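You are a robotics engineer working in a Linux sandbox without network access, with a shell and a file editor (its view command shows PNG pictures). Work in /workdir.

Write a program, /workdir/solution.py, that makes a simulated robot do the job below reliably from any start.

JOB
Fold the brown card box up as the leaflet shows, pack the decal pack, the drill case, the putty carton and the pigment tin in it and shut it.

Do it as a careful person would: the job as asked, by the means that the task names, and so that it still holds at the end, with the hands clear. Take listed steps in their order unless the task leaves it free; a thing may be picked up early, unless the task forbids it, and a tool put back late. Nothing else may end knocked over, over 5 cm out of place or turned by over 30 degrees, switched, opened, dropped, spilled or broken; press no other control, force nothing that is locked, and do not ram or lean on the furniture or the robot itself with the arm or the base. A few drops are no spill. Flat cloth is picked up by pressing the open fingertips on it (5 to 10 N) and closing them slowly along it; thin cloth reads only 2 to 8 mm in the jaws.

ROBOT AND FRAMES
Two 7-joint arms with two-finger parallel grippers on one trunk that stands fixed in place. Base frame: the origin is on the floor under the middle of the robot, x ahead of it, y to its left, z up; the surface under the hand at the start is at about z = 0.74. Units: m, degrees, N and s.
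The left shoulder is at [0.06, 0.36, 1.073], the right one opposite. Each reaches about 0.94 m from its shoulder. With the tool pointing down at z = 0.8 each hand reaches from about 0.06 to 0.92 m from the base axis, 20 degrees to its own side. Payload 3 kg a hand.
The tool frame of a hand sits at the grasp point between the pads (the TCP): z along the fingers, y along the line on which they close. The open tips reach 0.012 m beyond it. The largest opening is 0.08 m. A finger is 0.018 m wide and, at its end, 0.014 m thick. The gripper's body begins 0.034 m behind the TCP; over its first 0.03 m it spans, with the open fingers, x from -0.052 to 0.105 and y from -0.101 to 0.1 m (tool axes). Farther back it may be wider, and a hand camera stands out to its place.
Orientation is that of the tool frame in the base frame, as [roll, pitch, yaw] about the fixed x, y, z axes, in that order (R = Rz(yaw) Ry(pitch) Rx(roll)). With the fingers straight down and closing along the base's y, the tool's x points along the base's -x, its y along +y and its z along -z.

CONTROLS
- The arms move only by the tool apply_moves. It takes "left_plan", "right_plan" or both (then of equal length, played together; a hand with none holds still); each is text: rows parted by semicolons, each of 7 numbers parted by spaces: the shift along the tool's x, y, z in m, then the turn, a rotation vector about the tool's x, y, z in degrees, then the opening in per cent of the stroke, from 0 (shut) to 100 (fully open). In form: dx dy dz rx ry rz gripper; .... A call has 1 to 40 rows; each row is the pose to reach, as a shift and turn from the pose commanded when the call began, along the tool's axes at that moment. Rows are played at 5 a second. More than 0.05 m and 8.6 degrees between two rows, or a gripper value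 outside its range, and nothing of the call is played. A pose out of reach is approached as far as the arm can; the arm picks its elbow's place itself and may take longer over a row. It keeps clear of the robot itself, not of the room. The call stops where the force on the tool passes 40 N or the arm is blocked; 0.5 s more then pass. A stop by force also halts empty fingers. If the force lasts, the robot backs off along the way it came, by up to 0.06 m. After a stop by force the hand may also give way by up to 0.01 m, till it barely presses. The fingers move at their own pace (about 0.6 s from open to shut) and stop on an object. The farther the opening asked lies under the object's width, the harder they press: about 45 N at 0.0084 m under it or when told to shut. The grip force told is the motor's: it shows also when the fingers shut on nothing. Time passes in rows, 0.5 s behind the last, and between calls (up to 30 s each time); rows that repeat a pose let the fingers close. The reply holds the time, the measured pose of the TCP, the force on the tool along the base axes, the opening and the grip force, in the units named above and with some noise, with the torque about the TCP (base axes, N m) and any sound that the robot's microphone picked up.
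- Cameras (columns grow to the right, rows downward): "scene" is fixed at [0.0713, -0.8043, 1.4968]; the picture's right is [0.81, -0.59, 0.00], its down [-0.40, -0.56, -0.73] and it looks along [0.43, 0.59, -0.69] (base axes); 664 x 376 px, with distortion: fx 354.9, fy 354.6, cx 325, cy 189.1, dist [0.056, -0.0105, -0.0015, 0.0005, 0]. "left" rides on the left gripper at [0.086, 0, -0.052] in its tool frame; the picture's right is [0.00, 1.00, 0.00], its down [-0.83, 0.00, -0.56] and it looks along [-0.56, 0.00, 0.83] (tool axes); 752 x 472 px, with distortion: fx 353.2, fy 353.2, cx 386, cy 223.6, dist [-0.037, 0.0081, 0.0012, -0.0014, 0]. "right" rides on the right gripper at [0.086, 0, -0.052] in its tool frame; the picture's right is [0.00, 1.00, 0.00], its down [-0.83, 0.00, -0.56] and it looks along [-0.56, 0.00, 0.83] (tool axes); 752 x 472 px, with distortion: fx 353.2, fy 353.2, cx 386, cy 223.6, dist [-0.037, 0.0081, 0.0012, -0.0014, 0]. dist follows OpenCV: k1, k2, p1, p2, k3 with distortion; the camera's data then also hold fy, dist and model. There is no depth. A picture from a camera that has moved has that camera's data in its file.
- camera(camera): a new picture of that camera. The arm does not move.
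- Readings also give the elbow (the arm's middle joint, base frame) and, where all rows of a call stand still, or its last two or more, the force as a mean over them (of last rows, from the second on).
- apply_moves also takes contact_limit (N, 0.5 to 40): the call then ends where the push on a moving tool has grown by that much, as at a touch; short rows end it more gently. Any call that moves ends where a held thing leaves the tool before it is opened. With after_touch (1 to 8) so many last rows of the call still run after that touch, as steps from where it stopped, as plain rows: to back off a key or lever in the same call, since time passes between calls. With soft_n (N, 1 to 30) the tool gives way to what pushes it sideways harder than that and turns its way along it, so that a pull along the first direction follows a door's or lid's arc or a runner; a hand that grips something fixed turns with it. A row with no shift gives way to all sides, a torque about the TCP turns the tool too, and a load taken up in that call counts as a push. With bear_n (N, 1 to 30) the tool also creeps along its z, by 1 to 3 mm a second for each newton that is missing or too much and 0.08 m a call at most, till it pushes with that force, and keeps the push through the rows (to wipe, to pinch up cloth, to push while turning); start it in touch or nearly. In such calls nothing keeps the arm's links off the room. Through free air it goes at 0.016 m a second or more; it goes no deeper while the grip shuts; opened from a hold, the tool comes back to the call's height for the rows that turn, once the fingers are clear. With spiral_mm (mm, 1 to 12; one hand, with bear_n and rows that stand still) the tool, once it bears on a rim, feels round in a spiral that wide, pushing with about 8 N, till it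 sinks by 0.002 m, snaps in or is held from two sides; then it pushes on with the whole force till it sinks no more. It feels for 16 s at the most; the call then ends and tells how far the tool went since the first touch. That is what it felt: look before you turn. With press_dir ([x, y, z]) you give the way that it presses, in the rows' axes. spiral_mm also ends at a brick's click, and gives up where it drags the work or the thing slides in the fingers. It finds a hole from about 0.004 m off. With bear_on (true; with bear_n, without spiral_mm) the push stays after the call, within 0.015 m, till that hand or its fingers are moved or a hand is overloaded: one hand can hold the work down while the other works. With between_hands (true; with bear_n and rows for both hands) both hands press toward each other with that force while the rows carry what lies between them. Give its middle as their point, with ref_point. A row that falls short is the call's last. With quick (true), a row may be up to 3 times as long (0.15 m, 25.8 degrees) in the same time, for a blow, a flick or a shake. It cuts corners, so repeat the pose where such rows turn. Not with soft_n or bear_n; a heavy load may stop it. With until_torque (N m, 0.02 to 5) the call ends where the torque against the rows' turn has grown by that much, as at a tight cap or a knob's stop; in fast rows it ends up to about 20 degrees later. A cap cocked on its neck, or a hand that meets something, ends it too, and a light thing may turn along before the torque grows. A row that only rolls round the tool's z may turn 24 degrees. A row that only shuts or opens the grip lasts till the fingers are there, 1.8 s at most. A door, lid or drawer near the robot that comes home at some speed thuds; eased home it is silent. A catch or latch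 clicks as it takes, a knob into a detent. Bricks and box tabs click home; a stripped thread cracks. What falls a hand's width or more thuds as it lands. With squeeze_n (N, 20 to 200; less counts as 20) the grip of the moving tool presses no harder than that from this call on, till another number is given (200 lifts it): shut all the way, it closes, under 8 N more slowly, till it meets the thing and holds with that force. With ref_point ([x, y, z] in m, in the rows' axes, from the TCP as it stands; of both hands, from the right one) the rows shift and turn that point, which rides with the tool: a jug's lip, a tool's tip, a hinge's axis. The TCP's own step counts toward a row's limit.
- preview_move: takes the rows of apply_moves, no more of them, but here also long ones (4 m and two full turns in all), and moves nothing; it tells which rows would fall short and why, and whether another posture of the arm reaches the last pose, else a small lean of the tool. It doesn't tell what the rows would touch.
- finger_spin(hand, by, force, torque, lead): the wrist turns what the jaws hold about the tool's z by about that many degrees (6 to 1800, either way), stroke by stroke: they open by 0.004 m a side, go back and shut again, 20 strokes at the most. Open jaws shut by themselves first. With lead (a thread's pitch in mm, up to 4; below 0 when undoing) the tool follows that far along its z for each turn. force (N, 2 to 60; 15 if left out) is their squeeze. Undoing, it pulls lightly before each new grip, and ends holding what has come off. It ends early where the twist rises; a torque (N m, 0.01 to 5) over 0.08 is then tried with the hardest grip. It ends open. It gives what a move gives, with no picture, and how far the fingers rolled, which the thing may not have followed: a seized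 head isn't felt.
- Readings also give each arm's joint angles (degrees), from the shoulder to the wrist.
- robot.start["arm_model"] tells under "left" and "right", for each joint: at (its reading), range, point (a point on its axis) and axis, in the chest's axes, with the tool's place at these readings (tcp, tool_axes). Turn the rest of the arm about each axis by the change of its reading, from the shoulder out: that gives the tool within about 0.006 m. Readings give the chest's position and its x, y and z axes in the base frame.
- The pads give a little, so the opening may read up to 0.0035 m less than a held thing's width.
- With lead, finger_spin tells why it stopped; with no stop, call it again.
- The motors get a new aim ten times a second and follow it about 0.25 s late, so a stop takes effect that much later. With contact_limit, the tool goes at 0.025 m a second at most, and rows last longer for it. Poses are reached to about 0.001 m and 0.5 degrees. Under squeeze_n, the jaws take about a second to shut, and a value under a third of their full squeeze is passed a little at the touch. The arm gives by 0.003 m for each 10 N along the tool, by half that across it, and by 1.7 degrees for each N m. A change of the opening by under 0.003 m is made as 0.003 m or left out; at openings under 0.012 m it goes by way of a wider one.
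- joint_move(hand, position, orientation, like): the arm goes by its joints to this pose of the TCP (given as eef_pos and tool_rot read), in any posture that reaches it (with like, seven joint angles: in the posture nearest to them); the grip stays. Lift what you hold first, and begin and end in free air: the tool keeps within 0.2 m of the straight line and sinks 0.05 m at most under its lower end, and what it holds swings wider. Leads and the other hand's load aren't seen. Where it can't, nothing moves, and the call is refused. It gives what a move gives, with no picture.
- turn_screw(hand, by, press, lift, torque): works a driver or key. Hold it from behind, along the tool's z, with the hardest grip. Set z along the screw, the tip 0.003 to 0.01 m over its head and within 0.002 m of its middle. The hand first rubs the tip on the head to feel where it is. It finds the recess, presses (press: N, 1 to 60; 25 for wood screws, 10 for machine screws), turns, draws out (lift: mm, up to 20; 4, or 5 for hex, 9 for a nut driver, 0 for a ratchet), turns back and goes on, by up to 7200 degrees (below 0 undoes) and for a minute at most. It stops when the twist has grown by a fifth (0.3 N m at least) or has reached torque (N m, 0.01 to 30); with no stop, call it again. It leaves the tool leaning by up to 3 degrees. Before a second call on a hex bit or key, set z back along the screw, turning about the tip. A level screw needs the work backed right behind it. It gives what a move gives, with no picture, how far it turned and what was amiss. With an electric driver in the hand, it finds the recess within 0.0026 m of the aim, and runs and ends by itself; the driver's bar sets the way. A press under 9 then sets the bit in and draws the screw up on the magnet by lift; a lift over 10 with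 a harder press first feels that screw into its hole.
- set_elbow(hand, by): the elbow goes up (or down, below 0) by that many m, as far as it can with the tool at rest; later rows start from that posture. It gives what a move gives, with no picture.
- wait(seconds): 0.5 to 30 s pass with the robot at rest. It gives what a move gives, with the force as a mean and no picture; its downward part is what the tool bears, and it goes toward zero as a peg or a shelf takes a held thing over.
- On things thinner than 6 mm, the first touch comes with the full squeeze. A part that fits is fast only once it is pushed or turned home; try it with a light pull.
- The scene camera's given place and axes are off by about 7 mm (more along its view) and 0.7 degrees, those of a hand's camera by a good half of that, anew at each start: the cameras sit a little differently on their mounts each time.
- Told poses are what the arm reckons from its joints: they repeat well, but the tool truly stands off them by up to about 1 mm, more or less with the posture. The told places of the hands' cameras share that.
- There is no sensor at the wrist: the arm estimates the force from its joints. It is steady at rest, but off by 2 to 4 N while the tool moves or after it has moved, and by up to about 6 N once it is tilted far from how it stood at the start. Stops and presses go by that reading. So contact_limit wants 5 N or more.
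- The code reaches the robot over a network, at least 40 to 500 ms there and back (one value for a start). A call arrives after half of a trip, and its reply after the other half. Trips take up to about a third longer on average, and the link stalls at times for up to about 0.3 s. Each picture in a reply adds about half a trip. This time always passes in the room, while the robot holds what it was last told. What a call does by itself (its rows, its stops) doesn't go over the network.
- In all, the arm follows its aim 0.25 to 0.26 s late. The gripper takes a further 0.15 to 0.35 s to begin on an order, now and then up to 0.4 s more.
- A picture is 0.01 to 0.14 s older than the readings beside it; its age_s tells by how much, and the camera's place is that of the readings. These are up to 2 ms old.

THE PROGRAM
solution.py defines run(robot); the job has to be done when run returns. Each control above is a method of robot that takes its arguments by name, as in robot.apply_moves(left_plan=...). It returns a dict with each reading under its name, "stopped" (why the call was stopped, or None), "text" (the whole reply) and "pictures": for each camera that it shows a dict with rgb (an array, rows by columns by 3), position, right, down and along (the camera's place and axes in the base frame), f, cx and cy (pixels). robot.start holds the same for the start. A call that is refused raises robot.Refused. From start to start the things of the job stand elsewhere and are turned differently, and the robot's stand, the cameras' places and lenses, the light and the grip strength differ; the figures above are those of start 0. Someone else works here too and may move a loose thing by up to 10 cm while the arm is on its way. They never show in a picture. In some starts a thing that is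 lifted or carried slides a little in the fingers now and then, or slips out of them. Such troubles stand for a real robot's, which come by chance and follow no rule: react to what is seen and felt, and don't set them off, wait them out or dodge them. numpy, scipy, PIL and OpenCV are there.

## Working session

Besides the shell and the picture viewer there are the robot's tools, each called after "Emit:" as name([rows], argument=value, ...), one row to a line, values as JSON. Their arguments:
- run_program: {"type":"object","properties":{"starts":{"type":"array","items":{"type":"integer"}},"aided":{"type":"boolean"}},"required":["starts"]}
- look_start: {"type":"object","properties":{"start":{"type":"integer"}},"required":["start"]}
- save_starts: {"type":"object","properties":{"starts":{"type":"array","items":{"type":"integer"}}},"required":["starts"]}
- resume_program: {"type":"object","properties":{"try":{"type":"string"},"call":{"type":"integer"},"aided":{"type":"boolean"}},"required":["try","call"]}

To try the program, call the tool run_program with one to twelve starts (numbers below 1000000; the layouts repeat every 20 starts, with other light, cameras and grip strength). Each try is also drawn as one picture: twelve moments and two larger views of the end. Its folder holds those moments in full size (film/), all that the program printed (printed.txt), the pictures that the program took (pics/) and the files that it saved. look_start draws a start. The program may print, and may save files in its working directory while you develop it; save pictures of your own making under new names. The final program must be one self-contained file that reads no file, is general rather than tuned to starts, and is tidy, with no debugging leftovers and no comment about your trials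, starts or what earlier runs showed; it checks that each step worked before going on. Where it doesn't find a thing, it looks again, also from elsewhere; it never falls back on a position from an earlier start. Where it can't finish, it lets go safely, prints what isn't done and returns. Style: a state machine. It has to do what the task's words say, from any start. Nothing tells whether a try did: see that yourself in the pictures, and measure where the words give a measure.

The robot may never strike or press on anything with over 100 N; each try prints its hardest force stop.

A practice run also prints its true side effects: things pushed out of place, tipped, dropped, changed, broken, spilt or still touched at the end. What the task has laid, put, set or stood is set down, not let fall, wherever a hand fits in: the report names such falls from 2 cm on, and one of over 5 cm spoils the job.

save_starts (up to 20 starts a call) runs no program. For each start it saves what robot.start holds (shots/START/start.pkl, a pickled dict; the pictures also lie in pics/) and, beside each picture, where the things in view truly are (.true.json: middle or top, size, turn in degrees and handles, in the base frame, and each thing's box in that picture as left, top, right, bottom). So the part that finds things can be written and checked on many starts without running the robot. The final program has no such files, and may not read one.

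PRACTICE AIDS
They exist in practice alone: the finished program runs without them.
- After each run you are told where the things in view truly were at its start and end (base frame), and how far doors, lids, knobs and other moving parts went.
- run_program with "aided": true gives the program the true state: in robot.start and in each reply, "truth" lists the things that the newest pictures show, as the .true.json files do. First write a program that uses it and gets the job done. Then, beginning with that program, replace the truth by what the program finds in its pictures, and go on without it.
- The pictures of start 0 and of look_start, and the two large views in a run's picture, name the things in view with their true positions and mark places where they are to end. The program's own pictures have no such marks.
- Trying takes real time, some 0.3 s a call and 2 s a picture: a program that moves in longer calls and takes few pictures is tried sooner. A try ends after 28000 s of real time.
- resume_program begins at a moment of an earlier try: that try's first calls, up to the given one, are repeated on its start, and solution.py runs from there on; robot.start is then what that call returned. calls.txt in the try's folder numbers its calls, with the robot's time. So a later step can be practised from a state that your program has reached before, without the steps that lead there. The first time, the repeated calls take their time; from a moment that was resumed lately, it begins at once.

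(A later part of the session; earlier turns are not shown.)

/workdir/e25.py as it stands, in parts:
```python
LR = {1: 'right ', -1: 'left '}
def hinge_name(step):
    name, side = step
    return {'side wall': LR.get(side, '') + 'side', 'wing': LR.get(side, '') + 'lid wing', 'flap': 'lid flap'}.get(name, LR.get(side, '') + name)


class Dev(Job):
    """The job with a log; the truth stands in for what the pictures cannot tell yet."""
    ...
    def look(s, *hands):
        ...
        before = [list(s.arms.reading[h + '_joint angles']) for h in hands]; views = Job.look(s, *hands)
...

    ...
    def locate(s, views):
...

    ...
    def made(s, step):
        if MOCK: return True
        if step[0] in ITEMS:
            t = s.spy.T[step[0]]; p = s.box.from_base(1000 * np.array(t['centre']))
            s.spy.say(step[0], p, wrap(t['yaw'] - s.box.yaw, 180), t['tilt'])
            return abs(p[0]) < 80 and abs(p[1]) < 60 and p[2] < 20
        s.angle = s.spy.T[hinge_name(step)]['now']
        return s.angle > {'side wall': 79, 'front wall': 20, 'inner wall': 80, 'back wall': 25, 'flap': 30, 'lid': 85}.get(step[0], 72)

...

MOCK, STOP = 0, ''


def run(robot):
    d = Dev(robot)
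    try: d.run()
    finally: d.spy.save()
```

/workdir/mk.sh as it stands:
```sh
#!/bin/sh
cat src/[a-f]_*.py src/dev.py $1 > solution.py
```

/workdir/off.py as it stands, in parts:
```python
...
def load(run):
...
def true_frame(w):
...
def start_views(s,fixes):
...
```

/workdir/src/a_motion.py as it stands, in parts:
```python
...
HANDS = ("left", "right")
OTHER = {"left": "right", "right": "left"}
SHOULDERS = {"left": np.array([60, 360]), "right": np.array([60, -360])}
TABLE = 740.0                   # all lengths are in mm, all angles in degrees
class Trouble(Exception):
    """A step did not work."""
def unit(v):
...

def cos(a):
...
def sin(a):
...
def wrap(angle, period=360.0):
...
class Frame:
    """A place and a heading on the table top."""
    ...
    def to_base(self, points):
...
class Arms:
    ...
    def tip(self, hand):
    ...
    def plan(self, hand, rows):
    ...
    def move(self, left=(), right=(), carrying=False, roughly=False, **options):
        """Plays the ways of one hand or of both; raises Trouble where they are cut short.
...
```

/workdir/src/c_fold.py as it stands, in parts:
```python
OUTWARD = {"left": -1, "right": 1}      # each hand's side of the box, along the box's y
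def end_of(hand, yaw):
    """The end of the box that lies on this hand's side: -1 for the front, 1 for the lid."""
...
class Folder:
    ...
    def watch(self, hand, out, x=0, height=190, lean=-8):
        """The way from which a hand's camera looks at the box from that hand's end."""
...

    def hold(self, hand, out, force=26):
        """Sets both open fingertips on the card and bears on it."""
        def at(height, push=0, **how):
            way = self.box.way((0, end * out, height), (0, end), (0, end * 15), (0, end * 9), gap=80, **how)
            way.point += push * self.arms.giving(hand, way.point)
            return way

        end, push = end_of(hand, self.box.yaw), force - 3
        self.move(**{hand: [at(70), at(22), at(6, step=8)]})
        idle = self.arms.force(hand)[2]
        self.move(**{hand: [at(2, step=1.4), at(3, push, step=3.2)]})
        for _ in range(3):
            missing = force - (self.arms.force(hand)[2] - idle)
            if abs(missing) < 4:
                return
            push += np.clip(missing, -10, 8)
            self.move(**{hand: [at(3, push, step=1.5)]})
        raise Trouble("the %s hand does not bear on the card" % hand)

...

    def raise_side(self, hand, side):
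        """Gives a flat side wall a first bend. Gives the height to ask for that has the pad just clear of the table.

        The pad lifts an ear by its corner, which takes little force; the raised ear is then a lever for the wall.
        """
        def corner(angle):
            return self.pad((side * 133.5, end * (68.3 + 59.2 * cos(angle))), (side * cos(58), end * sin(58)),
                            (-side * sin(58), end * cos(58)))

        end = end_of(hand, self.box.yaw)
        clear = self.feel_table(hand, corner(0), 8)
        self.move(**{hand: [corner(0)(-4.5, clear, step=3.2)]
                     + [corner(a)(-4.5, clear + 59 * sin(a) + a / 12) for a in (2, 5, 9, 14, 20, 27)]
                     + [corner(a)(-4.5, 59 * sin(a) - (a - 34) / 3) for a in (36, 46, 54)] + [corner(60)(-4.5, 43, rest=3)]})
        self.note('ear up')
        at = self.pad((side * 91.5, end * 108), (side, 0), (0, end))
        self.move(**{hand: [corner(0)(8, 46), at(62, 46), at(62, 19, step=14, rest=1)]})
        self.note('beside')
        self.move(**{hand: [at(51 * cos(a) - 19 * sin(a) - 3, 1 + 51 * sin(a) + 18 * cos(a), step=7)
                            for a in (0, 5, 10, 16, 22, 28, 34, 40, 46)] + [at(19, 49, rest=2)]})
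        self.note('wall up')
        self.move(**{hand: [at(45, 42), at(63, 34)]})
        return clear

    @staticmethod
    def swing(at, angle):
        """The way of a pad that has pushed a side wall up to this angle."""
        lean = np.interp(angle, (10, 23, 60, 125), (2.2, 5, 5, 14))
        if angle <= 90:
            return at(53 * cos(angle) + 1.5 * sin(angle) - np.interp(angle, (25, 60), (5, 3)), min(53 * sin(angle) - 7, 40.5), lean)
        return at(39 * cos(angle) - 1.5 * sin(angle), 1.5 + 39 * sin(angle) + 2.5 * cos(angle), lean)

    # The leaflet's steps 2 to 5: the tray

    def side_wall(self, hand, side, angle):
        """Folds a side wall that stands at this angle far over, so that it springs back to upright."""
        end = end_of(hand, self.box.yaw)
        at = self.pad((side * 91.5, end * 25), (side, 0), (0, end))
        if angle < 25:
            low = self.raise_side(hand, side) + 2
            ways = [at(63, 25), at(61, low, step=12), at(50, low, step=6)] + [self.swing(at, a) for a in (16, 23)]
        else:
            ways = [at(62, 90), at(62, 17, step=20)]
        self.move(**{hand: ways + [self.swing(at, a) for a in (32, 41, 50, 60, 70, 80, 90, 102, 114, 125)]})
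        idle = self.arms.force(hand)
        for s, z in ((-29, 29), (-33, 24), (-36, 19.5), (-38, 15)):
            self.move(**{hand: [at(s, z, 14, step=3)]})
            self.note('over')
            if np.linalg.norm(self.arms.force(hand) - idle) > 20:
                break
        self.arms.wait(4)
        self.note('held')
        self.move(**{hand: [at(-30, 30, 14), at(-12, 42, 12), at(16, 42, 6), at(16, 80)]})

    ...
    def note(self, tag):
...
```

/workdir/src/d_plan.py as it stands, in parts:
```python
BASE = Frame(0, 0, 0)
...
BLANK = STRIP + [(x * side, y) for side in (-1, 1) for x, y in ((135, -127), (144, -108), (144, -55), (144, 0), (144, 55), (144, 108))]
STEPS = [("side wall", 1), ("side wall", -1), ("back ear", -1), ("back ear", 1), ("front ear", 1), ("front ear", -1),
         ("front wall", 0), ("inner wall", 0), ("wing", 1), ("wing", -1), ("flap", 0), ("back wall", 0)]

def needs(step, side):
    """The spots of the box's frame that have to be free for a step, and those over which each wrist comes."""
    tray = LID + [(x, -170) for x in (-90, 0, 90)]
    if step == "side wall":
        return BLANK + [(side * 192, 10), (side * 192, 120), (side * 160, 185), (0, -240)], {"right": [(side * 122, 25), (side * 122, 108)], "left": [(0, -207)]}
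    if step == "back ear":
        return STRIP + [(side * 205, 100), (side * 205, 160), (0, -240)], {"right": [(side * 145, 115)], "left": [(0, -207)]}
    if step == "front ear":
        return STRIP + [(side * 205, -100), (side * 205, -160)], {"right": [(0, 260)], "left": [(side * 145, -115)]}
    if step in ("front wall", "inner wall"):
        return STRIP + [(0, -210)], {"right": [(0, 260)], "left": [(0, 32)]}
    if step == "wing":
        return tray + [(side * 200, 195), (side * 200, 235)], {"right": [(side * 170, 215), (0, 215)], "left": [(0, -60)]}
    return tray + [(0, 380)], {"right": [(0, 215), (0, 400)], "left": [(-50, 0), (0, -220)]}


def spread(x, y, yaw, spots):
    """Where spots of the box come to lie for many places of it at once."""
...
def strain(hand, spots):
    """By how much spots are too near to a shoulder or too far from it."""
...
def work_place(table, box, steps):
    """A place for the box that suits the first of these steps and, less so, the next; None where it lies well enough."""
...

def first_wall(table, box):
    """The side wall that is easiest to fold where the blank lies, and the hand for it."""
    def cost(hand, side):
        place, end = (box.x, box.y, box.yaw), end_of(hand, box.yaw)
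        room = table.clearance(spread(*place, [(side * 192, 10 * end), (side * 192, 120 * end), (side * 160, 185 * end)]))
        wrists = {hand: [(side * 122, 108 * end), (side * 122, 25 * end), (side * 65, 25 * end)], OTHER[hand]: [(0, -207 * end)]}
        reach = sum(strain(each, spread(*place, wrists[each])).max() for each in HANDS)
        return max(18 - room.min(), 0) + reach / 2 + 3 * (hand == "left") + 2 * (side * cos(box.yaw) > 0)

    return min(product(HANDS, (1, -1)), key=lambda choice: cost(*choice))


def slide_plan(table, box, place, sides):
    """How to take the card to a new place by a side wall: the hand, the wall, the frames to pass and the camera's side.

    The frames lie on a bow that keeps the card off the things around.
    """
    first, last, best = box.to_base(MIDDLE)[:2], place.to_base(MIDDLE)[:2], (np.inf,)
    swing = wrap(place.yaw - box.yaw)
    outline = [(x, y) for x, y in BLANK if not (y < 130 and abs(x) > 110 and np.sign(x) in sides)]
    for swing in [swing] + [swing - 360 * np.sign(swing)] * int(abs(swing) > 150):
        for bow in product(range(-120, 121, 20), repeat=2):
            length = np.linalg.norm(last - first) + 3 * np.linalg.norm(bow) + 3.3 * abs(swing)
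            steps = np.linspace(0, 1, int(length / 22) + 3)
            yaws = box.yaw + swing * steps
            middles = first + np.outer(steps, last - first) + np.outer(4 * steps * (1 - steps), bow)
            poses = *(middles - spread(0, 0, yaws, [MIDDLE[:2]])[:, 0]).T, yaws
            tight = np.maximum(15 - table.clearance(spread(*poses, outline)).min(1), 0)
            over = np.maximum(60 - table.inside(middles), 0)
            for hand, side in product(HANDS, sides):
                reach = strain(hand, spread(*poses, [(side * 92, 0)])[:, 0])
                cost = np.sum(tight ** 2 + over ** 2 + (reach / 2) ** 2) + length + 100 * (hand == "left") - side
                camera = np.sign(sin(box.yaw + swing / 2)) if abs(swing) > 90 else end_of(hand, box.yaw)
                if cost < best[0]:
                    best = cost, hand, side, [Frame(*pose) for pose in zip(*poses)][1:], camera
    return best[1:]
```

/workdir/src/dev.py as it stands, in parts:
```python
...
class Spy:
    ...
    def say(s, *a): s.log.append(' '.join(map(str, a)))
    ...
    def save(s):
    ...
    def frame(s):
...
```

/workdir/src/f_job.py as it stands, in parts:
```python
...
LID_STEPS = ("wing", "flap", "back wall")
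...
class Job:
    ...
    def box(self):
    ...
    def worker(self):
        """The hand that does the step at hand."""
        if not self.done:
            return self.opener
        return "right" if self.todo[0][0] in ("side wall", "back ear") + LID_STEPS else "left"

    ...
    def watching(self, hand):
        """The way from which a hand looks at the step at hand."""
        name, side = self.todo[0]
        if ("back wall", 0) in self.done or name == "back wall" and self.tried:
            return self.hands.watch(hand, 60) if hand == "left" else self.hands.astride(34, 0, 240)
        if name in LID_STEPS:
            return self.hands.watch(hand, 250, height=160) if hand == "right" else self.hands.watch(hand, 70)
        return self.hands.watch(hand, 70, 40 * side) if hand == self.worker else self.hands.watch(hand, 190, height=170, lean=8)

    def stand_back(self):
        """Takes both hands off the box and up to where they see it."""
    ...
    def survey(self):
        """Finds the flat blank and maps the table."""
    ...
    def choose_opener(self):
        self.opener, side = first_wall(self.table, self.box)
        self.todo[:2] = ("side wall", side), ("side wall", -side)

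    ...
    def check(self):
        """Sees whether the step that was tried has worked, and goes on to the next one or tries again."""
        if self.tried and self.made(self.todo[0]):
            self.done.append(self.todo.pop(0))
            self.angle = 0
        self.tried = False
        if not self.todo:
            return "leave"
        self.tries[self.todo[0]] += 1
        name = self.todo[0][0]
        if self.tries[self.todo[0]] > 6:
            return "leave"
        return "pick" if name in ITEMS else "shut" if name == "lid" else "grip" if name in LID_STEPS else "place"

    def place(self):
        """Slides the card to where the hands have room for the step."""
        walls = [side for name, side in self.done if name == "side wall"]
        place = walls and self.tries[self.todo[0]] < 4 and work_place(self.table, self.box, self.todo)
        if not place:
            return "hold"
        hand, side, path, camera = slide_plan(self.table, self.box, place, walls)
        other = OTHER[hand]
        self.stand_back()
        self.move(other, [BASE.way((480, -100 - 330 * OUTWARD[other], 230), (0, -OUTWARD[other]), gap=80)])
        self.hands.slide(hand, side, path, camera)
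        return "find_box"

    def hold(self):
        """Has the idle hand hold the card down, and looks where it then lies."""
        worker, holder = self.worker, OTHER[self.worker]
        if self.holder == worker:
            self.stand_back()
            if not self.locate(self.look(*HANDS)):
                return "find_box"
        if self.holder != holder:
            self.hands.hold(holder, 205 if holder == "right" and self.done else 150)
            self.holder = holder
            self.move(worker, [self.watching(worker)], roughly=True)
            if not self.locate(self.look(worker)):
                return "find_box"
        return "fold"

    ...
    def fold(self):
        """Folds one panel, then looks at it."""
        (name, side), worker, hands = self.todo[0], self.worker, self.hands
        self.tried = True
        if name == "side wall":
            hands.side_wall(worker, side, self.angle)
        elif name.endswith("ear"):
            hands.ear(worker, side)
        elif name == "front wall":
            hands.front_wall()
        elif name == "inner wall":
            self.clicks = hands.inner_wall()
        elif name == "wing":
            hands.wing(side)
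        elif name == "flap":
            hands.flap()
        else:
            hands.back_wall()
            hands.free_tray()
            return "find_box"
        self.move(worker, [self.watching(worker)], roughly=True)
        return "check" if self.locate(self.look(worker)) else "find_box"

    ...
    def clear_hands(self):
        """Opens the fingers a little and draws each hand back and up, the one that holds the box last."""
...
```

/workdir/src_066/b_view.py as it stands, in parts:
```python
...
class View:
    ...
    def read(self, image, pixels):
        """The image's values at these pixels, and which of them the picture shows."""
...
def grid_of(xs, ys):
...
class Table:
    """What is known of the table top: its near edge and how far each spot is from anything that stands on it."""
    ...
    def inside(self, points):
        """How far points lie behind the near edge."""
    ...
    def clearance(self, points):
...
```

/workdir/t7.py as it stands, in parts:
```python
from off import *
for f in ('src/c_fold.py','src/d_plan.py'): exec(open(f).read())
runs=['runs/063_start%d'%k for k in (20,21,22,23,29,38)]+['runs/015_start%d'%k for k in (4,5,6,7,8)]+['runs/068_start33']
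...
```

```bash
cd /workdir && cp -r src src_070 && python - <<'E'
import re
p='src/c_fold.py'; s=open(p).read()
s=s.replace('''    def hold(self, hand, out, force=26):
        """Sets both open fingertips on the card and bears on it."""
        def at(height, push=0, **how):
            way = self.box.way((0, end * out, height)''','''    def hold(self, hand, out, x=0, force=26):
        """Sets both open fingertips on the card and bears on it."""
        def at(height, push=0, **how):
            way = self.box.way((x, end * out, height)''')
a=s.index('    def raise_side'); b=s.index('    @staticmethod\n    def swing')
s=s[:a]+'''    def raise_side(self, hand, side):
        """Gives a flat side wall a first bend: the back of a finger bears against its edge and lifts it."""
        def at(s, z, **how):
            return self.box.way((side * (91.5 + s), end * 38, z), (0, end), (-0.7 * side, 0), (-14 * side, 0), gap=0, **how)

        end = end_of(hand, self.box.yaw)
        self.move(**{hand: [at(61, 90), at(61, 16), at(61, 4, step=6)]}, squeeze_n=20)
        lag = self.arms.tip(hand)[2] - TABLE - 4
        self.move(**{hand: [at(61, -3.3 - lag, step=1.8)]})
        table = max(self.arms.tip(hand)[2] - TABLE, -1.3)
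        self.note('lag %.1f table %.1f' % (lag, table))
        if table > 2.2:
            raise Trouble("the fingers came down on something")
        low = table - lag
        self.move(**{hand: [at(61, low), at(47.5, low, step=2.8)]})
        self.note('pushed')
        self.move(**{hand: [at(53 * cos(a) - 5.5 - a / 9, low + 53 * sin(a)) for a in (2, 5, 9, 14, 20, 27, 34, 41)]})
        self.note('up')
        self.move(**{hand: [at(48, 36), at(64, 40), at(64, 90)]}, squeeze_n=200)
        self.note('rest')

'''+s[b:]
open(p,'w').write(s)
E
cat > e26.py <<'E'
exec(open('/dev/null').read()) if 0 else None
E
python - <<'E'
s=open('/workdir/e25.py').read()
s=s[:s.index('def run(robot):')]+'''def run(robot):
    d = Dev(robot)
    try:
        d.survey(); d.opener = 'right'; d.stand_back(); d.locate(d.look(*HANDS))
        for side in (1, -1):
            d.todo[0] = ('side wall', side)
            d.hands.hold('left', 50, 22 * side, 28); d.hands.note('held')
            d.hands.box = d.spy.frame()
            try: d.hands.raise_side('right', side)
            except Trouble as e: d.spy.say('!!', e); d.clear_hands()
            d.stand_back(); d.tried = True; d.locate(d.look('right'))
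    finally: d.spy.save()
'''
open('/workdir/e26.py','w').write(s)
E
./mk.sh e26.py && python - <<'E'
import subprocess
for l in (2,4,6,7,10,13):
    print(subprocess.run(['python','/workdir/mock.py',str(l)],capture_output=True,text=True,cwd='/workdir').stdout[:400] or 'err')
E
```

```text
2 44 

4 44 #19 lag 0.2 table -1.3: l-42 ; #20 pushed: l-45 ; #21 up: l-43 ; #22 rest: l-18 ; #24 survey [('side wall', 1)]: l1 

6 43 #19 lag 0.2 table -1.3: l11 ; #20 pushed: l6 ; #21 up: l6 ; #22 rest: l11 

7 43 #19 lag 0.2 table -1.3: l-10 ; #20 pushed: l-16 ; #21 up: l-16 ; #22 rest: l-7 ; #24 survey [('side wall', 1)]: l21 

err
err
```

```bash
cd /workdir && cat > t11.py <<'E'
import sys,pickle,kin,numpy as np
for f in ('src/a_motion.py',): exec(open(f).read())
L=pickle.load(open('layouts.pkl','rb'))
def solve(h,w):
    ahead=unit((w.point-210*w.axes[:,2])[:2]-SHOULDERS[h]); o=1 if h=='left' else -1
    heading=np.degrees(np.arctan2(-o*ahead[1],ahead[0])); roll=wrap(heading-np.degrees(np.arctan2(o*w.axes[1,0],-w.axes[0,0]))+45)-45
    return kin.ik(h,w.point/1000,w.axes,[heading,25,0,110,0,50,roll],it=60)
for s in sorted(L):
    t=L[s]['brown card box']; b=Frame(1000*t['centre'][0],1000*t['centre'][1],t['yaw']); o='%d:'%s
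    for side in (1,-1):
        for worker in HANDS:
            e={'left':-1,'right':1}[worker]*(1 if cos(b.yaw)<0 else -1)
            w=b.way((side*144,e*38,0),(0,e),(0,0),(-14*side,0)); h=b.way((22*side,-e*50,3),(0,-e),(0,-e*15),(0,-e*9))
            qw,ew=solve(worker,w); qh,eh=solve(OTHER[worker],h)
            d,ta,tb=kin.clearance(*((qw,qh,0,.08) if worker=='left' else (qh,qw,.08,0)))
            o+='  %s%s %4.0f %s%s'%('nf'[int(side*cos(b.yaw)>0)],worker[0],d*1000,'%d/%d'%(ta[0],tb[0]),' IK' if max(ew,eh)>.002 else '   ')
    print(o)
E
python t11.py
```

```text
0:  nl    6 5/4     nr   42 7/7     fl   36 5/4     fr    0 5/4   
1:  nl    9 4/4     nr   42 7/7     fl   42 7/7     fr  -18 5/4   
2:  nl  -17 5/4     nr   42 7/7     fl   40 7/7 IK  fr   15 5/4   
3:  fl   27 5/4 IK  fr  -16 5/4     nl   16 5/5     nr   42 7/7   
4:  nl  -17 5/4     nr   42 7/7     fl   42 7/7     fr    8 5/4   
5:  nl  -14 5/4     nr   42 7/7     fl   40 7/7 IK  fr   16 5/4   
6:  nl  -11 5/4     nr   42 7/7     fl   42 7/7     fr  -12 5/4   
7:  nl   -2 5/4     nr   42 7/7     fl   42 7/7     fr  -17 5/4   
8:  nl   12 5/4     nr   42 7/7     fl   42 7/7     fr  -22 5/4   
9:  nl   -9 5/4     nr   42 7/7     fl   42 7/7     fr  -13 5/4   
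10:  nl    4 5/4     nr   42 7/7     fl   42 7/7     fr  -10 5/4   
11:  nl  -18 5/4     nr   42 7/7     fl   42 7/7     fr   10 5/4   
12:  nl  -18 5/4     nr   42 7/7     fl   40 5/4 IK  fr    2 5/4   
13:  nl  -18 5/4     nr   42 7/7     fl   42 7/7     fr   -7 5/4   
14:  nl   11 5/4     nr   42 7/7     fl   62 5/4 IK  fr  -22 5/4   
15:  nl   13 5/4     nr   42 7/7     fl   32 5/4 IK  fr  -14 5/4   
16:  nl    0 5/4     nr   42 7/7     fl   42 7/7     fr   29 5/4   
17:  nl    6 5/4     nr   42 7/7     fl   42 7/7     fr  -19 5/4   
18:  nl   17 5/4     nr   30 7/7 IK  fl   29 5/4 IK  fr   57 6/4 IK
19:  nl   -6 5/4     nr   42 7/7     fl   42 7/7     fr    3 5/4   
```

```bash
cd /workdir && python - <<'E'
s=open('/workdir/e25.py').read()
s=s[:s.index('def run(robot):')]+'''def run(robot):
    d = Dev(robot)
    try:
        d.survey()
        for side, hand in ((1, 'right'), (-1, 'left')):
            d.opener = hand; d.todo[0] = ('side wall', side)
            room = d.table.clearance(d.box.to_base([(side * 260, end_of(hand, d.box.yaw) * y, 0) for y in (20, 60)])).min(); d.spy.say('room', room)
            if room < 15: continue
            d.stand_back(); d.locate(d.look(*HANDS)); d.tried = True
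            d.hands.hold(OTHER[hand], 50, 22 * side, 28); d.hands.note('held')
            d.hands.box = d.spy.frame()
            try: d.hands.raise_side(hand, side)
            except Trouble as e: d.spy.say('!!', e); d.clear_hands()
        d.stand_back(); d.locate(d.look(*HANDS))
    finally: d.spy.save()
'''
open('/workdir/e26.py','w').write(s)
E
./mk.sh e26.py && for l in 4 6 7; do python mock.py $l | cut -c1-300; done
```

```text
4 25 
6 25 
7 25 
```

```bash
cd /workdir && cat > t12.py <<'E'
import off,glob,numpy as np
from off import *
for l in range(20):
    g=sorted(glob.glob('runs/063_start%d'%(l+20))+glob.glob('runs/015_start%d'%l))
    if not g: continue
    vs=load(g[-1]); top=[v for v in vs if v.tag and 'survey' in v.tag] or vs[:2]; b=true_frame([v for v in top if v.hand=='right'][0])
    T=Table(top+start_views(l,vs[0].fixes),b)
    print(l,int(b.x),[int(T.clearance(b.to_base([(x,y,0) for y in (-60,-20,20,60)])).min()) for x in (-260,-205,-160,160,205,260)],int(T.inside(b.to_base((160,0,0)))))
E
python t12.py
```

```text
0 416 [-43, -3, 39, 94, 94, 114] 25
1 464 [-32, 21, 64, 270, 301, 341] 35
2 481 [-25, 30, 73, 56, 51, 85] 16
3 437 [268, 259, 258, 111, 68, 17] 360
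4 448 [-44, 8, 44, 212, 241, 283] 8
5 502 [-41, 4, 39, 65, 65, 95] 60
6 510 [-62, -7, 38, 142, 150, 168] 60
7 478 [-65, -15, 33, 230, 253, 288] 31
8 523 [-44, 13, 56, 250, 272, 304] 82
9 402 [12, 56, 82, 254, 291, 338] 20
18 689 [-11, 38, 75, 126, 100, 81] 64
```

```bash
cd /workdir && cat > t13.py <<'E'
exec(open('t11.py').read().split('for s in sorted')[0])
def test(b,side,worker,wy,hy,hl,hx,wl=0):
    e={'left':-1,'right':1}[worker]*(1 if cos(b.yaw)<0 else -1)
    w=b.way((side*130,e*wy,35),(0,e),(0,e*wl),(-14*side,0)); h=b.way((hx*side,-e*hy,3),(0,-e),(0,-e*hl),(0,-e*9))
    qw,ew=solve(worker,w); qh,eh=solve(OTHER[worker],h)
    d,ta,tb=kin.clearance(*((qw,qh,0,.08) if worker=='left' else (qh,qw,.08,0)))
    return '%4.0f%s'%(d*1000,'*' if max(ew,eh)>.002 else ' ')
fr=lambda t:Frame(1000*t['centre'][0],1000*t['centre'][1],t['yaw'])
for g in ((38,50,15,22),(50,58,15,22),(50,58,22,22),(50,58,25,22),(55,60,22,0),(50,58,22,22,6)):
    print(g,'nl',[test(fr(L[s]['brown card box']),1,'left',*g) for s in (12,14,18)],'fr',[test(Frame(*p),-1,'right',*g) for p in ((450,-200,183),(500,-130,183),(450,-130,170),(450,-130,195),(420,-250,180))],'nr',[test(fr(L[s]['brown card box']),1,'right',*g) for s in (12,14,18,0,11,1)])
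E
python t13.py
```

```text
(38, 50, 15, 22) nl [' -26 ', '  -3 ', '  15 '] fr [' -10 ', '  -2 ', '  19 ', ' -13 ', ' -13 '] nr ['  38 ', '  38 ', '  29*', '  38 ', '  38 ', '  38 ']
(50, 58, 15, 22) nl ['  -9 ', '   6 ', '  33 '] fr ['   7 ', '  15 ', '  36 ', '   4 ', '   4 '] nr ['  54 ', '  54 ', '  48*', '  54 ', '  54 ', '  54 ']
(50, 58, 22, 22) nl ['  12 ', '  34 ', '  38 '] fr ['  35 ', '  42 ', '  62 ', '  31 ', '  31 '] nr ['  62 ', '  62 ', '  57*', '  62 ', '  62 ', '  62 ']
(50, 58, 25, 22) nl ['  24 ', '  46 ', '  42 '] fr ['  45 ', '  53 ', '  66 ', '  42 ', '  42 '] nr ['  66 ', '  66 ', '  61*', '  66 ', '  66 ', '  66 ']
(55, 60, 22, 0) nl ['  30 ', '  53 ', '  48 '] fr ['  46 ', '  52 ', '  70 ', '  43 ', '  43 '] nr ['  79 ', '  79 ', '  66*', '  79 ', '  79 ', '  79 ']
(50, 58, 22, 22, 6) nl ['  30 ', '  48 ', '  58 '] fr ['  46 ', '  55 ', '  68 ', '  45 ', '  42 '] nr ['  68 ', '  69 ', '  64*', '  19 ', '  68 ', '  55 ']
```

```bash
cd /workdir && python - <<'E'
p='src/c_fold.py'; s=open(p).read()
s=s.replace('''    def hold(self, hand, out, x=0, force=26):
        """Sets both open fingertips on the card and bears on it."""
        def at(height, push=0, **how):
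            way = self.box.way((x, end * out, height), (0, end), (0, end * 15), (0, end * 9), gap=80, **how)''','''    def hold(self, hand, x, out, lean, force):
        """Sets both open fingertips on the card and bears on it."""
        def at(height, push=0, **how):
            way = self.box.way((x, end * out, height), (0, end), (0, end * lean), (0, end * 9), gap=80, **how)''')
s=s.replace("end * 38, z), (0, end), (-0.7","end * 52, z), (0, end), (-0.7").replace("def raise_side(","def side_crease(")
s=s.replace('''        if angle < 25:
            low = self.raise_side(hand, side) + 2
            ways = [at(63, 25), at(61, low, step=12), at(50, low, step=6)] + [self.swing(at, a) for a in (16, 23)]
        else:
            ways = [at(62, 90), at(62, 17, step=20)]
        self.move(**{hand: ways + [self.swing(at, a) for a in (32, 41, 50, 60, 70, 80, 90, 102, 114, 125)]})''','''        low = np.clip(53 * sin(min(angle, 90)) - 9, 3, 17)
        self.move(**{hand: [at(63, 90), at(63, 25), at(61, low, step=12), at(50, low, step=6)]
                     + [self.swing(at, a) for a in (16, 23, 32, 41, 50, 60, 70, 80, 90, 102, 114, 125) if 53 * sin(a) > low + 7]})''')
open(p,'w').write(s)

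p='src/d_plan.py'; s=open(p).read()
s=s.replace('''STEPS = [("side wall", 1), ("side wall", -1), ("back ear", -1), ("back ear", 1), ("front ear", 1), ("front ear", -1),
         ("front wall", 0), ("inner wall", 0), ("wing", 1), ("wing", -1), ("flap", 0), ("back wall", 0)]''','''STEPS = [("side crease", 1), ("side wall", 1), ("side crease", -1), ("side wall", -1),
         ("back ear", -1), ("back ear", 1), ("front ear", 1), ("front ear", -1),
         ("front wall", 0), ("inner wall", 0), ("wing", 1), ("wing", -1), ("flap", 0), ("back wall", 0)]''')
s=s.replace('''    if step == "side wall":
        return BLANK + [(side * 192, 10), (side * 192, 120), (side * 160, 185), (0, -240)], {"right": [(side * 122, 25), (side * 122, 108)], "left": [(0, -207)]}''','''    if step == "side crease":
        return BLANK + [(side * 245, 30), (side * 245, 75), (side * 165, 160)], {"right": [(side * 165, 52)], "left": [(0, -140)]}
    if step == "side wall":
        return BLANK + [(side * 192, 10), (side * 192, 45), (0, -240)], {"right": [(side * 122, 25)], "left": [(0, -207)]}''')
a=s.index('def first_wall'); b=s.index('def slide_plan')
s=s[:a]+'''def first_wall(table, box):
    """The side wall that is easiest to fold where the blank lies, and the hand for it."""
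    def cost(hand, side):
        place, end = (box.x, box.y, box.yaw), end_of(hand, box.yaw)
        room = table.clearance(spread(*place, [(side * 245, 30 * end), (side * 245, 75 * end), (side * 165, 160 * end)]))
        wrists = {hand: [(side * 165, 52 * end), (side * 65, 25 * end)], OTHER[hand]: [(side * 22, -140 * end), (0, -207 * end)]}
        reach = sum(strain(each, spread(*place, wrists[each])).max() for each in HANDS)
        return 3 * max(18 - room.min(), 0) + reach / 2 + 15 * (hand == "left") + 2 * (side * cos(box.yaw) > 0)

    return min(product(HANDS, (1, -1)), key=lambda choice: cost(*choice))


'''+s[b:]
open(p,'w').write(s)

p='src/f_job.py'; s=open(p).read()
s=s.replace('''        if not self.done:
            return self.opener
        return "right" if self.todo[0][0] in ("side wall", "back ear") + LID_STEPS else "left"''','''        if len(self.done) < 2:
            return self.opener
        return "right" if self.todo[0][0] in ("side crease", "side wall", "back ear") + LID_STEPS else "left"''')
s=s.replace('''        self.todo[:2] = ("side wall", side), ("side wall", -side)''','''        self.todo[:4] = [(name, side * each) for each, name in STEPS_SIDE]'''.replace("[(name, side * each) for each, name in STEPS_SIDE]","[(name, side * each) for name, each in STEPS[:4]]"))
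s=s.replace('''            self.done.append(self.todo.pop(0))
            self.angle = 0
''','''            self.done.append(self.todo.pop(0))
''')
s=s.replace('''        self.move(other, [BASE.way((480, -100 - 330 * OUTWARD[other], 230), (0, -OUTWARD[other]), gap=80)])''','''        away = -OUTWARD[other]
        aside = max(away * frame.to_base((side * 92, 0, 0))[1] for frame in path + [self.box]) + 290
        self.move(other, [BASE.way((480, away * aside, 230), (0, away), gap=80)], roughly=True)''')
s=s.replace('''        worker, holder = self.worker, OTHER[self.worker]
        if self.holder == worker:
            self.stand_back()
            if not self.locate(self.look(*HANDS)):
                return "find_box"
        if self.holder != holder:
            self.hands.hold(holder, 205 if holder == "right" and self.done else 150)
            self.holder = holder''','''        (name, side), worker, holder = self.todo[0], self.worker, OTHER[self.worker]
        if self.holder == worker:
            self.stand_back()
            if not self.locate(self.look(*HANDS)):
                return "find_box"
        if self.holder != holder:
            self.hands.hold(holder, *((22 * side, 58, 22, 30) if name == "side crease" else (0, 150, 15, 26)
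                                      if name in ("side wall", "back ear") else (0, 205, 15, 21)))
            self.holder = holder''')
s=s.replace('''        if name == "side wall":
            hands.side_wall(worker, side, self.angle)''','''        if name == "side crease":
            hands.side_crease(worker, side)
            return "find_box"
        if name == "side wall":
            hands.side_wall(worker, side, self.angle)''')
s=s.replace('''        return self.hands.watch(hand, 70, 40 * side) if hand == self.worker else''','''        if name == "side crease" and hand == self.worker:
            return self.hands.watch(hand, 110, 70 * side)
        return self.hands.watch(hand, 70, 40 * side) if hand == self.worker else''')
open(p,'w').write(s)
s=open('e25.py').read()
s=s.replace("{'side wall': LR.get(side, '') + 'side',","{'side crease': LR.get(side, '') + 'side', 'side wall': LR.get(side, '') + 'side',").replace("{'side wall': 79,","{'side crease': 7, 'side wall': 79,")
s=s.replace("MOCK, STOP = 0, ''","MOCK, STOP = 0, 'back ear'")
open('e25.py','w').write(s)
E
./mk.sh e25.py && for l in 0 1 2 3 4 5 9 18; do python mock.py $l 2>&1 | tail -2 | cut -c1-420; done
```

```text
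Not done: back ear, front ear, front wall, inner wall, wing, flap, back wall, decal pack, drill case, pigment tin, putty carton, lid
0 110 #12 lag 0.2 table -1.3: ik34 ; #15 rest: ik44 ; #18 find_box [('side crease', 1)]: ik41 ; #22 hold [('side wall', 1)]: ik50 ; #24 over: ik20 
Not done: back ear, front ear, front wall, inner wall, wing, flap, back wall, decal pack, drill case, pigment tin, putty carton, lid
1 110 
Not done: back ear, front ear, front wall, inner wall, wing, flap, back wall, decal pack, drill case, pigment tin, putty carton, lid
2 110 
Not done: back ear, front ear, front wall, inner wall, wing, flap, back wall, decal pack, drill case, pigment tin, putty carton, lid
3 118 #46 pushed: l23 ; #47 up: l20 
Not done: back ear, front ear, front wall, inner wall, wing, flap, back wall, decal pack, drill case, pigment tin, putty carton, lid
4 114 #11 hold [('side crease', 1)]: l22 ; #19 find_box [('side crease', 1)]: l24 
Not done: back ear, front ear, front wall, inner wall, wing, flap, back wall, decal pack, drill case, pigment tin, putty carton, lid
5 110 
Not done: back ear, front ear, front wall, inner wall, wing, flap, back wall, decal pack, drill case, pigment tin, putty carton, lid
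9 115 
Not done: back ear, front ear, front wall, inner wall, wing, flap, back wall, decal pack, drill case, pigment tin, putty carton, lid
18 112 #23 hold [('side wall', 1)]: ik8 ; #25 over: ik55 ; #26 over: ik8 ; #27 over: ik4 ; #32 fold [('side wall', 1)]: ik26 ; #35 handle: ik51 
```

```bash
cd /workdir && cat > t14.py <<'E'
import off,glob,numpy as np
from off import *
exec(open('src/c_fold.py').read()); exec(open('src/d_plan.py').read())
for l in range(20):
    g=sorted(glob.glob('runs/063_start%d'%(l+20))+glob.glob('runs/015_start%d'%l))
    if not g: continue
    vs=load(g[-1]); top=[v for v in vs if v.tag and 'survey' in v.tag] or vs[:2]; b=true_frame([v for v in top if v.hand=='right'][0])
    T=Table(top+start_views(l,vs[0].fixes),b); hand,side=first_wall(T,b)
    todo=[(n,side*e) for n,e in STEPS[:4]]+STEPS[4:]; o='%d %s %d (%d %d %d)'%(l,hand,side,b.x,b.y,b.yaw%360)
    for k in range(2,len(todo)):
        p=work_place(T,b,todo[k:])
        if p: b=p; o+=' | %s%+d %d %d %d'%(todo[k][0][:7],todo[k][1],b.x,b.y,b.yaw)
    print(o)
E
python t14.py
```

```text
0 right 1 (416 -226 166) | side cr-1 390 -300 180 | back ea+1 500 -270 186 | front e-1 400 -260 183 | wing+1 485 -230 189 | wing-1 450 -230 180
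1 right 1 (464 -259 207) | side cr-1 465 -370 186 | front e-1 475 -250 189
2 right 1 (481 -178 160) | side cr-1 505 -350 177 | front e-1 500 -230 186
3 right 1 (437 -297 352) | side cr-1 470 -360 186 | front e-1 485 -240 189
4 left 1 (448 -187 165) | side cr-1 405 -170 183 | back ea+1 490 -170 189 | wing-1 480 -150 180
5 right 1 (502 -159 161) | side cr-1 515 -300 180 | front e-1 485 -240 189
6 right 1 (510 -171 182) | side cr-1 480 -340 186 | front e-1 495 -230 186
7 right 1 (478 -149 192) | side cr-1 510 -290 180 | front e-1 480 -240 189
8 right 1 (523 -211 200) | side cr-1 500 -270 186 | front w+0 525 -200 183
9 right 1 (402 -30 204) | side cr-1 385 -80 180 | back ea+1 480 -100 177 | front e-1 405 -120 180 | wing+1 435 -290 192
18 left 1 (689 -217 145) | side cr-1 610 -210 183 | front e-1 610 -170 192 | front w+0 605 -170 171 | flap+0 595 -140 180
```

```bash
cd /workdir && cat > t15.py <<'E'
import off,glob,numpy as np,sys
from off import *
exec(open('src/c_fold.py').read()); exec(open('src/d_plan.py').read())
ims=[]
for l in (0,4,9,2):
    g=sorted(glob.glob('runs/063_start%d'%(l+20))+glob.glob('runs/015_start%d'%l))
    vs=load(g[-1]); top=[v for v in vs if v.tag and 'survey' in v.tag] or vs[:2]; b=true_frame([v for v in top if v.hand=='right'][0])
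    T=Table(top+start_views(l,vs[0].fixes),b)
    grid=grid_of(np.arange(1000,120,-2.5),np.arange(400,-600,-2.5)); im=np.zeros(grid.shape[:2]+(3,))
    for v in top:
        a,sh=v.plan(v.rgb,grid,0); im[sh]=a[sh]
    im[np.abs(T.clearance(grid))<3]=(255,0,0); im[np.abs(T.inside(grid))<2]=(255,255,0); ims.append(im)
    for hand in HANDS:
        end=end_of(hand,b.yaw); side=1; place=(b.x,b.y,b.yaw)
        print(l,hand,T.clearance(spread(*place,[(245,30*end),(245,75*end),(165,160*end)])),strain(hand,spread(*place,[(165,52*end),(65,25*end)])),strain(OTHER[hand],spread(*place,[(22,-140*end),(0,-207*end)])))
cv2.imwrite('v/a.png',np.hstack(ims)[...,::-1])
E
python t15.py
```

```text
0 left [133.8  93.8  -9.2] [0. 0.] [9.2 0. ]
0 right [190.6 234.3 312.7] [89.  0.] [0. 0.]
4 left [291.5 262.5 149.1] [0. 0.] [0. 0.]
4 right [335.7 371.8 412.5] [38.6  0. ] [0. 0.]
9 left [341.1 318.6 212.3] [0. 0.] [0. 0.]
9 right [377.5 408.4 314.8] [7.5 0. ] [0. 0.]
2 left [ 96.8  65.1 -41. ] [0. 0.] [0. 0.]
2 right [150.1 192.7 270.8] [0. 0.] [0. 0.][ WARN:0@1.268] global loadsave.cpp:1063 imwrite_ Unsupported depth image for selected encoder is fallbacked to CV_8U.
```

View /workdir/v/a.png

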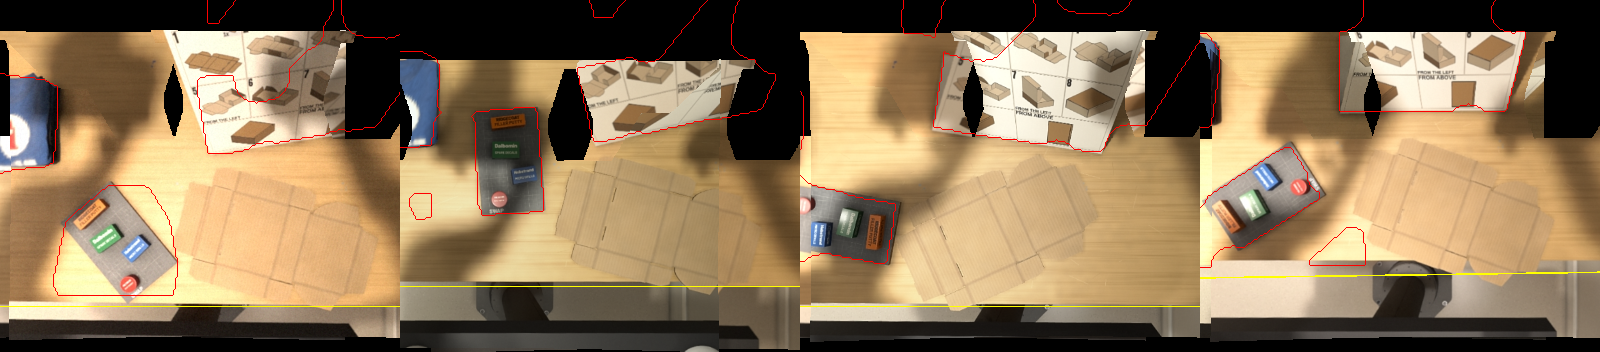

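```bash
cd /workdir && sed -i 's/\[(side \* 245, 30 \* end), (side \* 245, 75 \* end), (side \* 165, 160 \* end)\]/[(side * 245, 30 * end), (side * 245, 75 * end)]/' src/d_plan.py && ./mk.sh e25.py && for l in 0 4; do python mock.py $l 2>&1 | tail -1 | cut -c1-420; done
```

```text
0 112 #11 hold [('side crease', 1)]: l21 ; #13 lag 0.2 table -1.3: l12 ; #19 find_box [('side crease', 1)]: l24 
4 114 #11 hold [('side crease', 1)]: l22 ; #19 find_box [('side crease', 1)]: l24 
```

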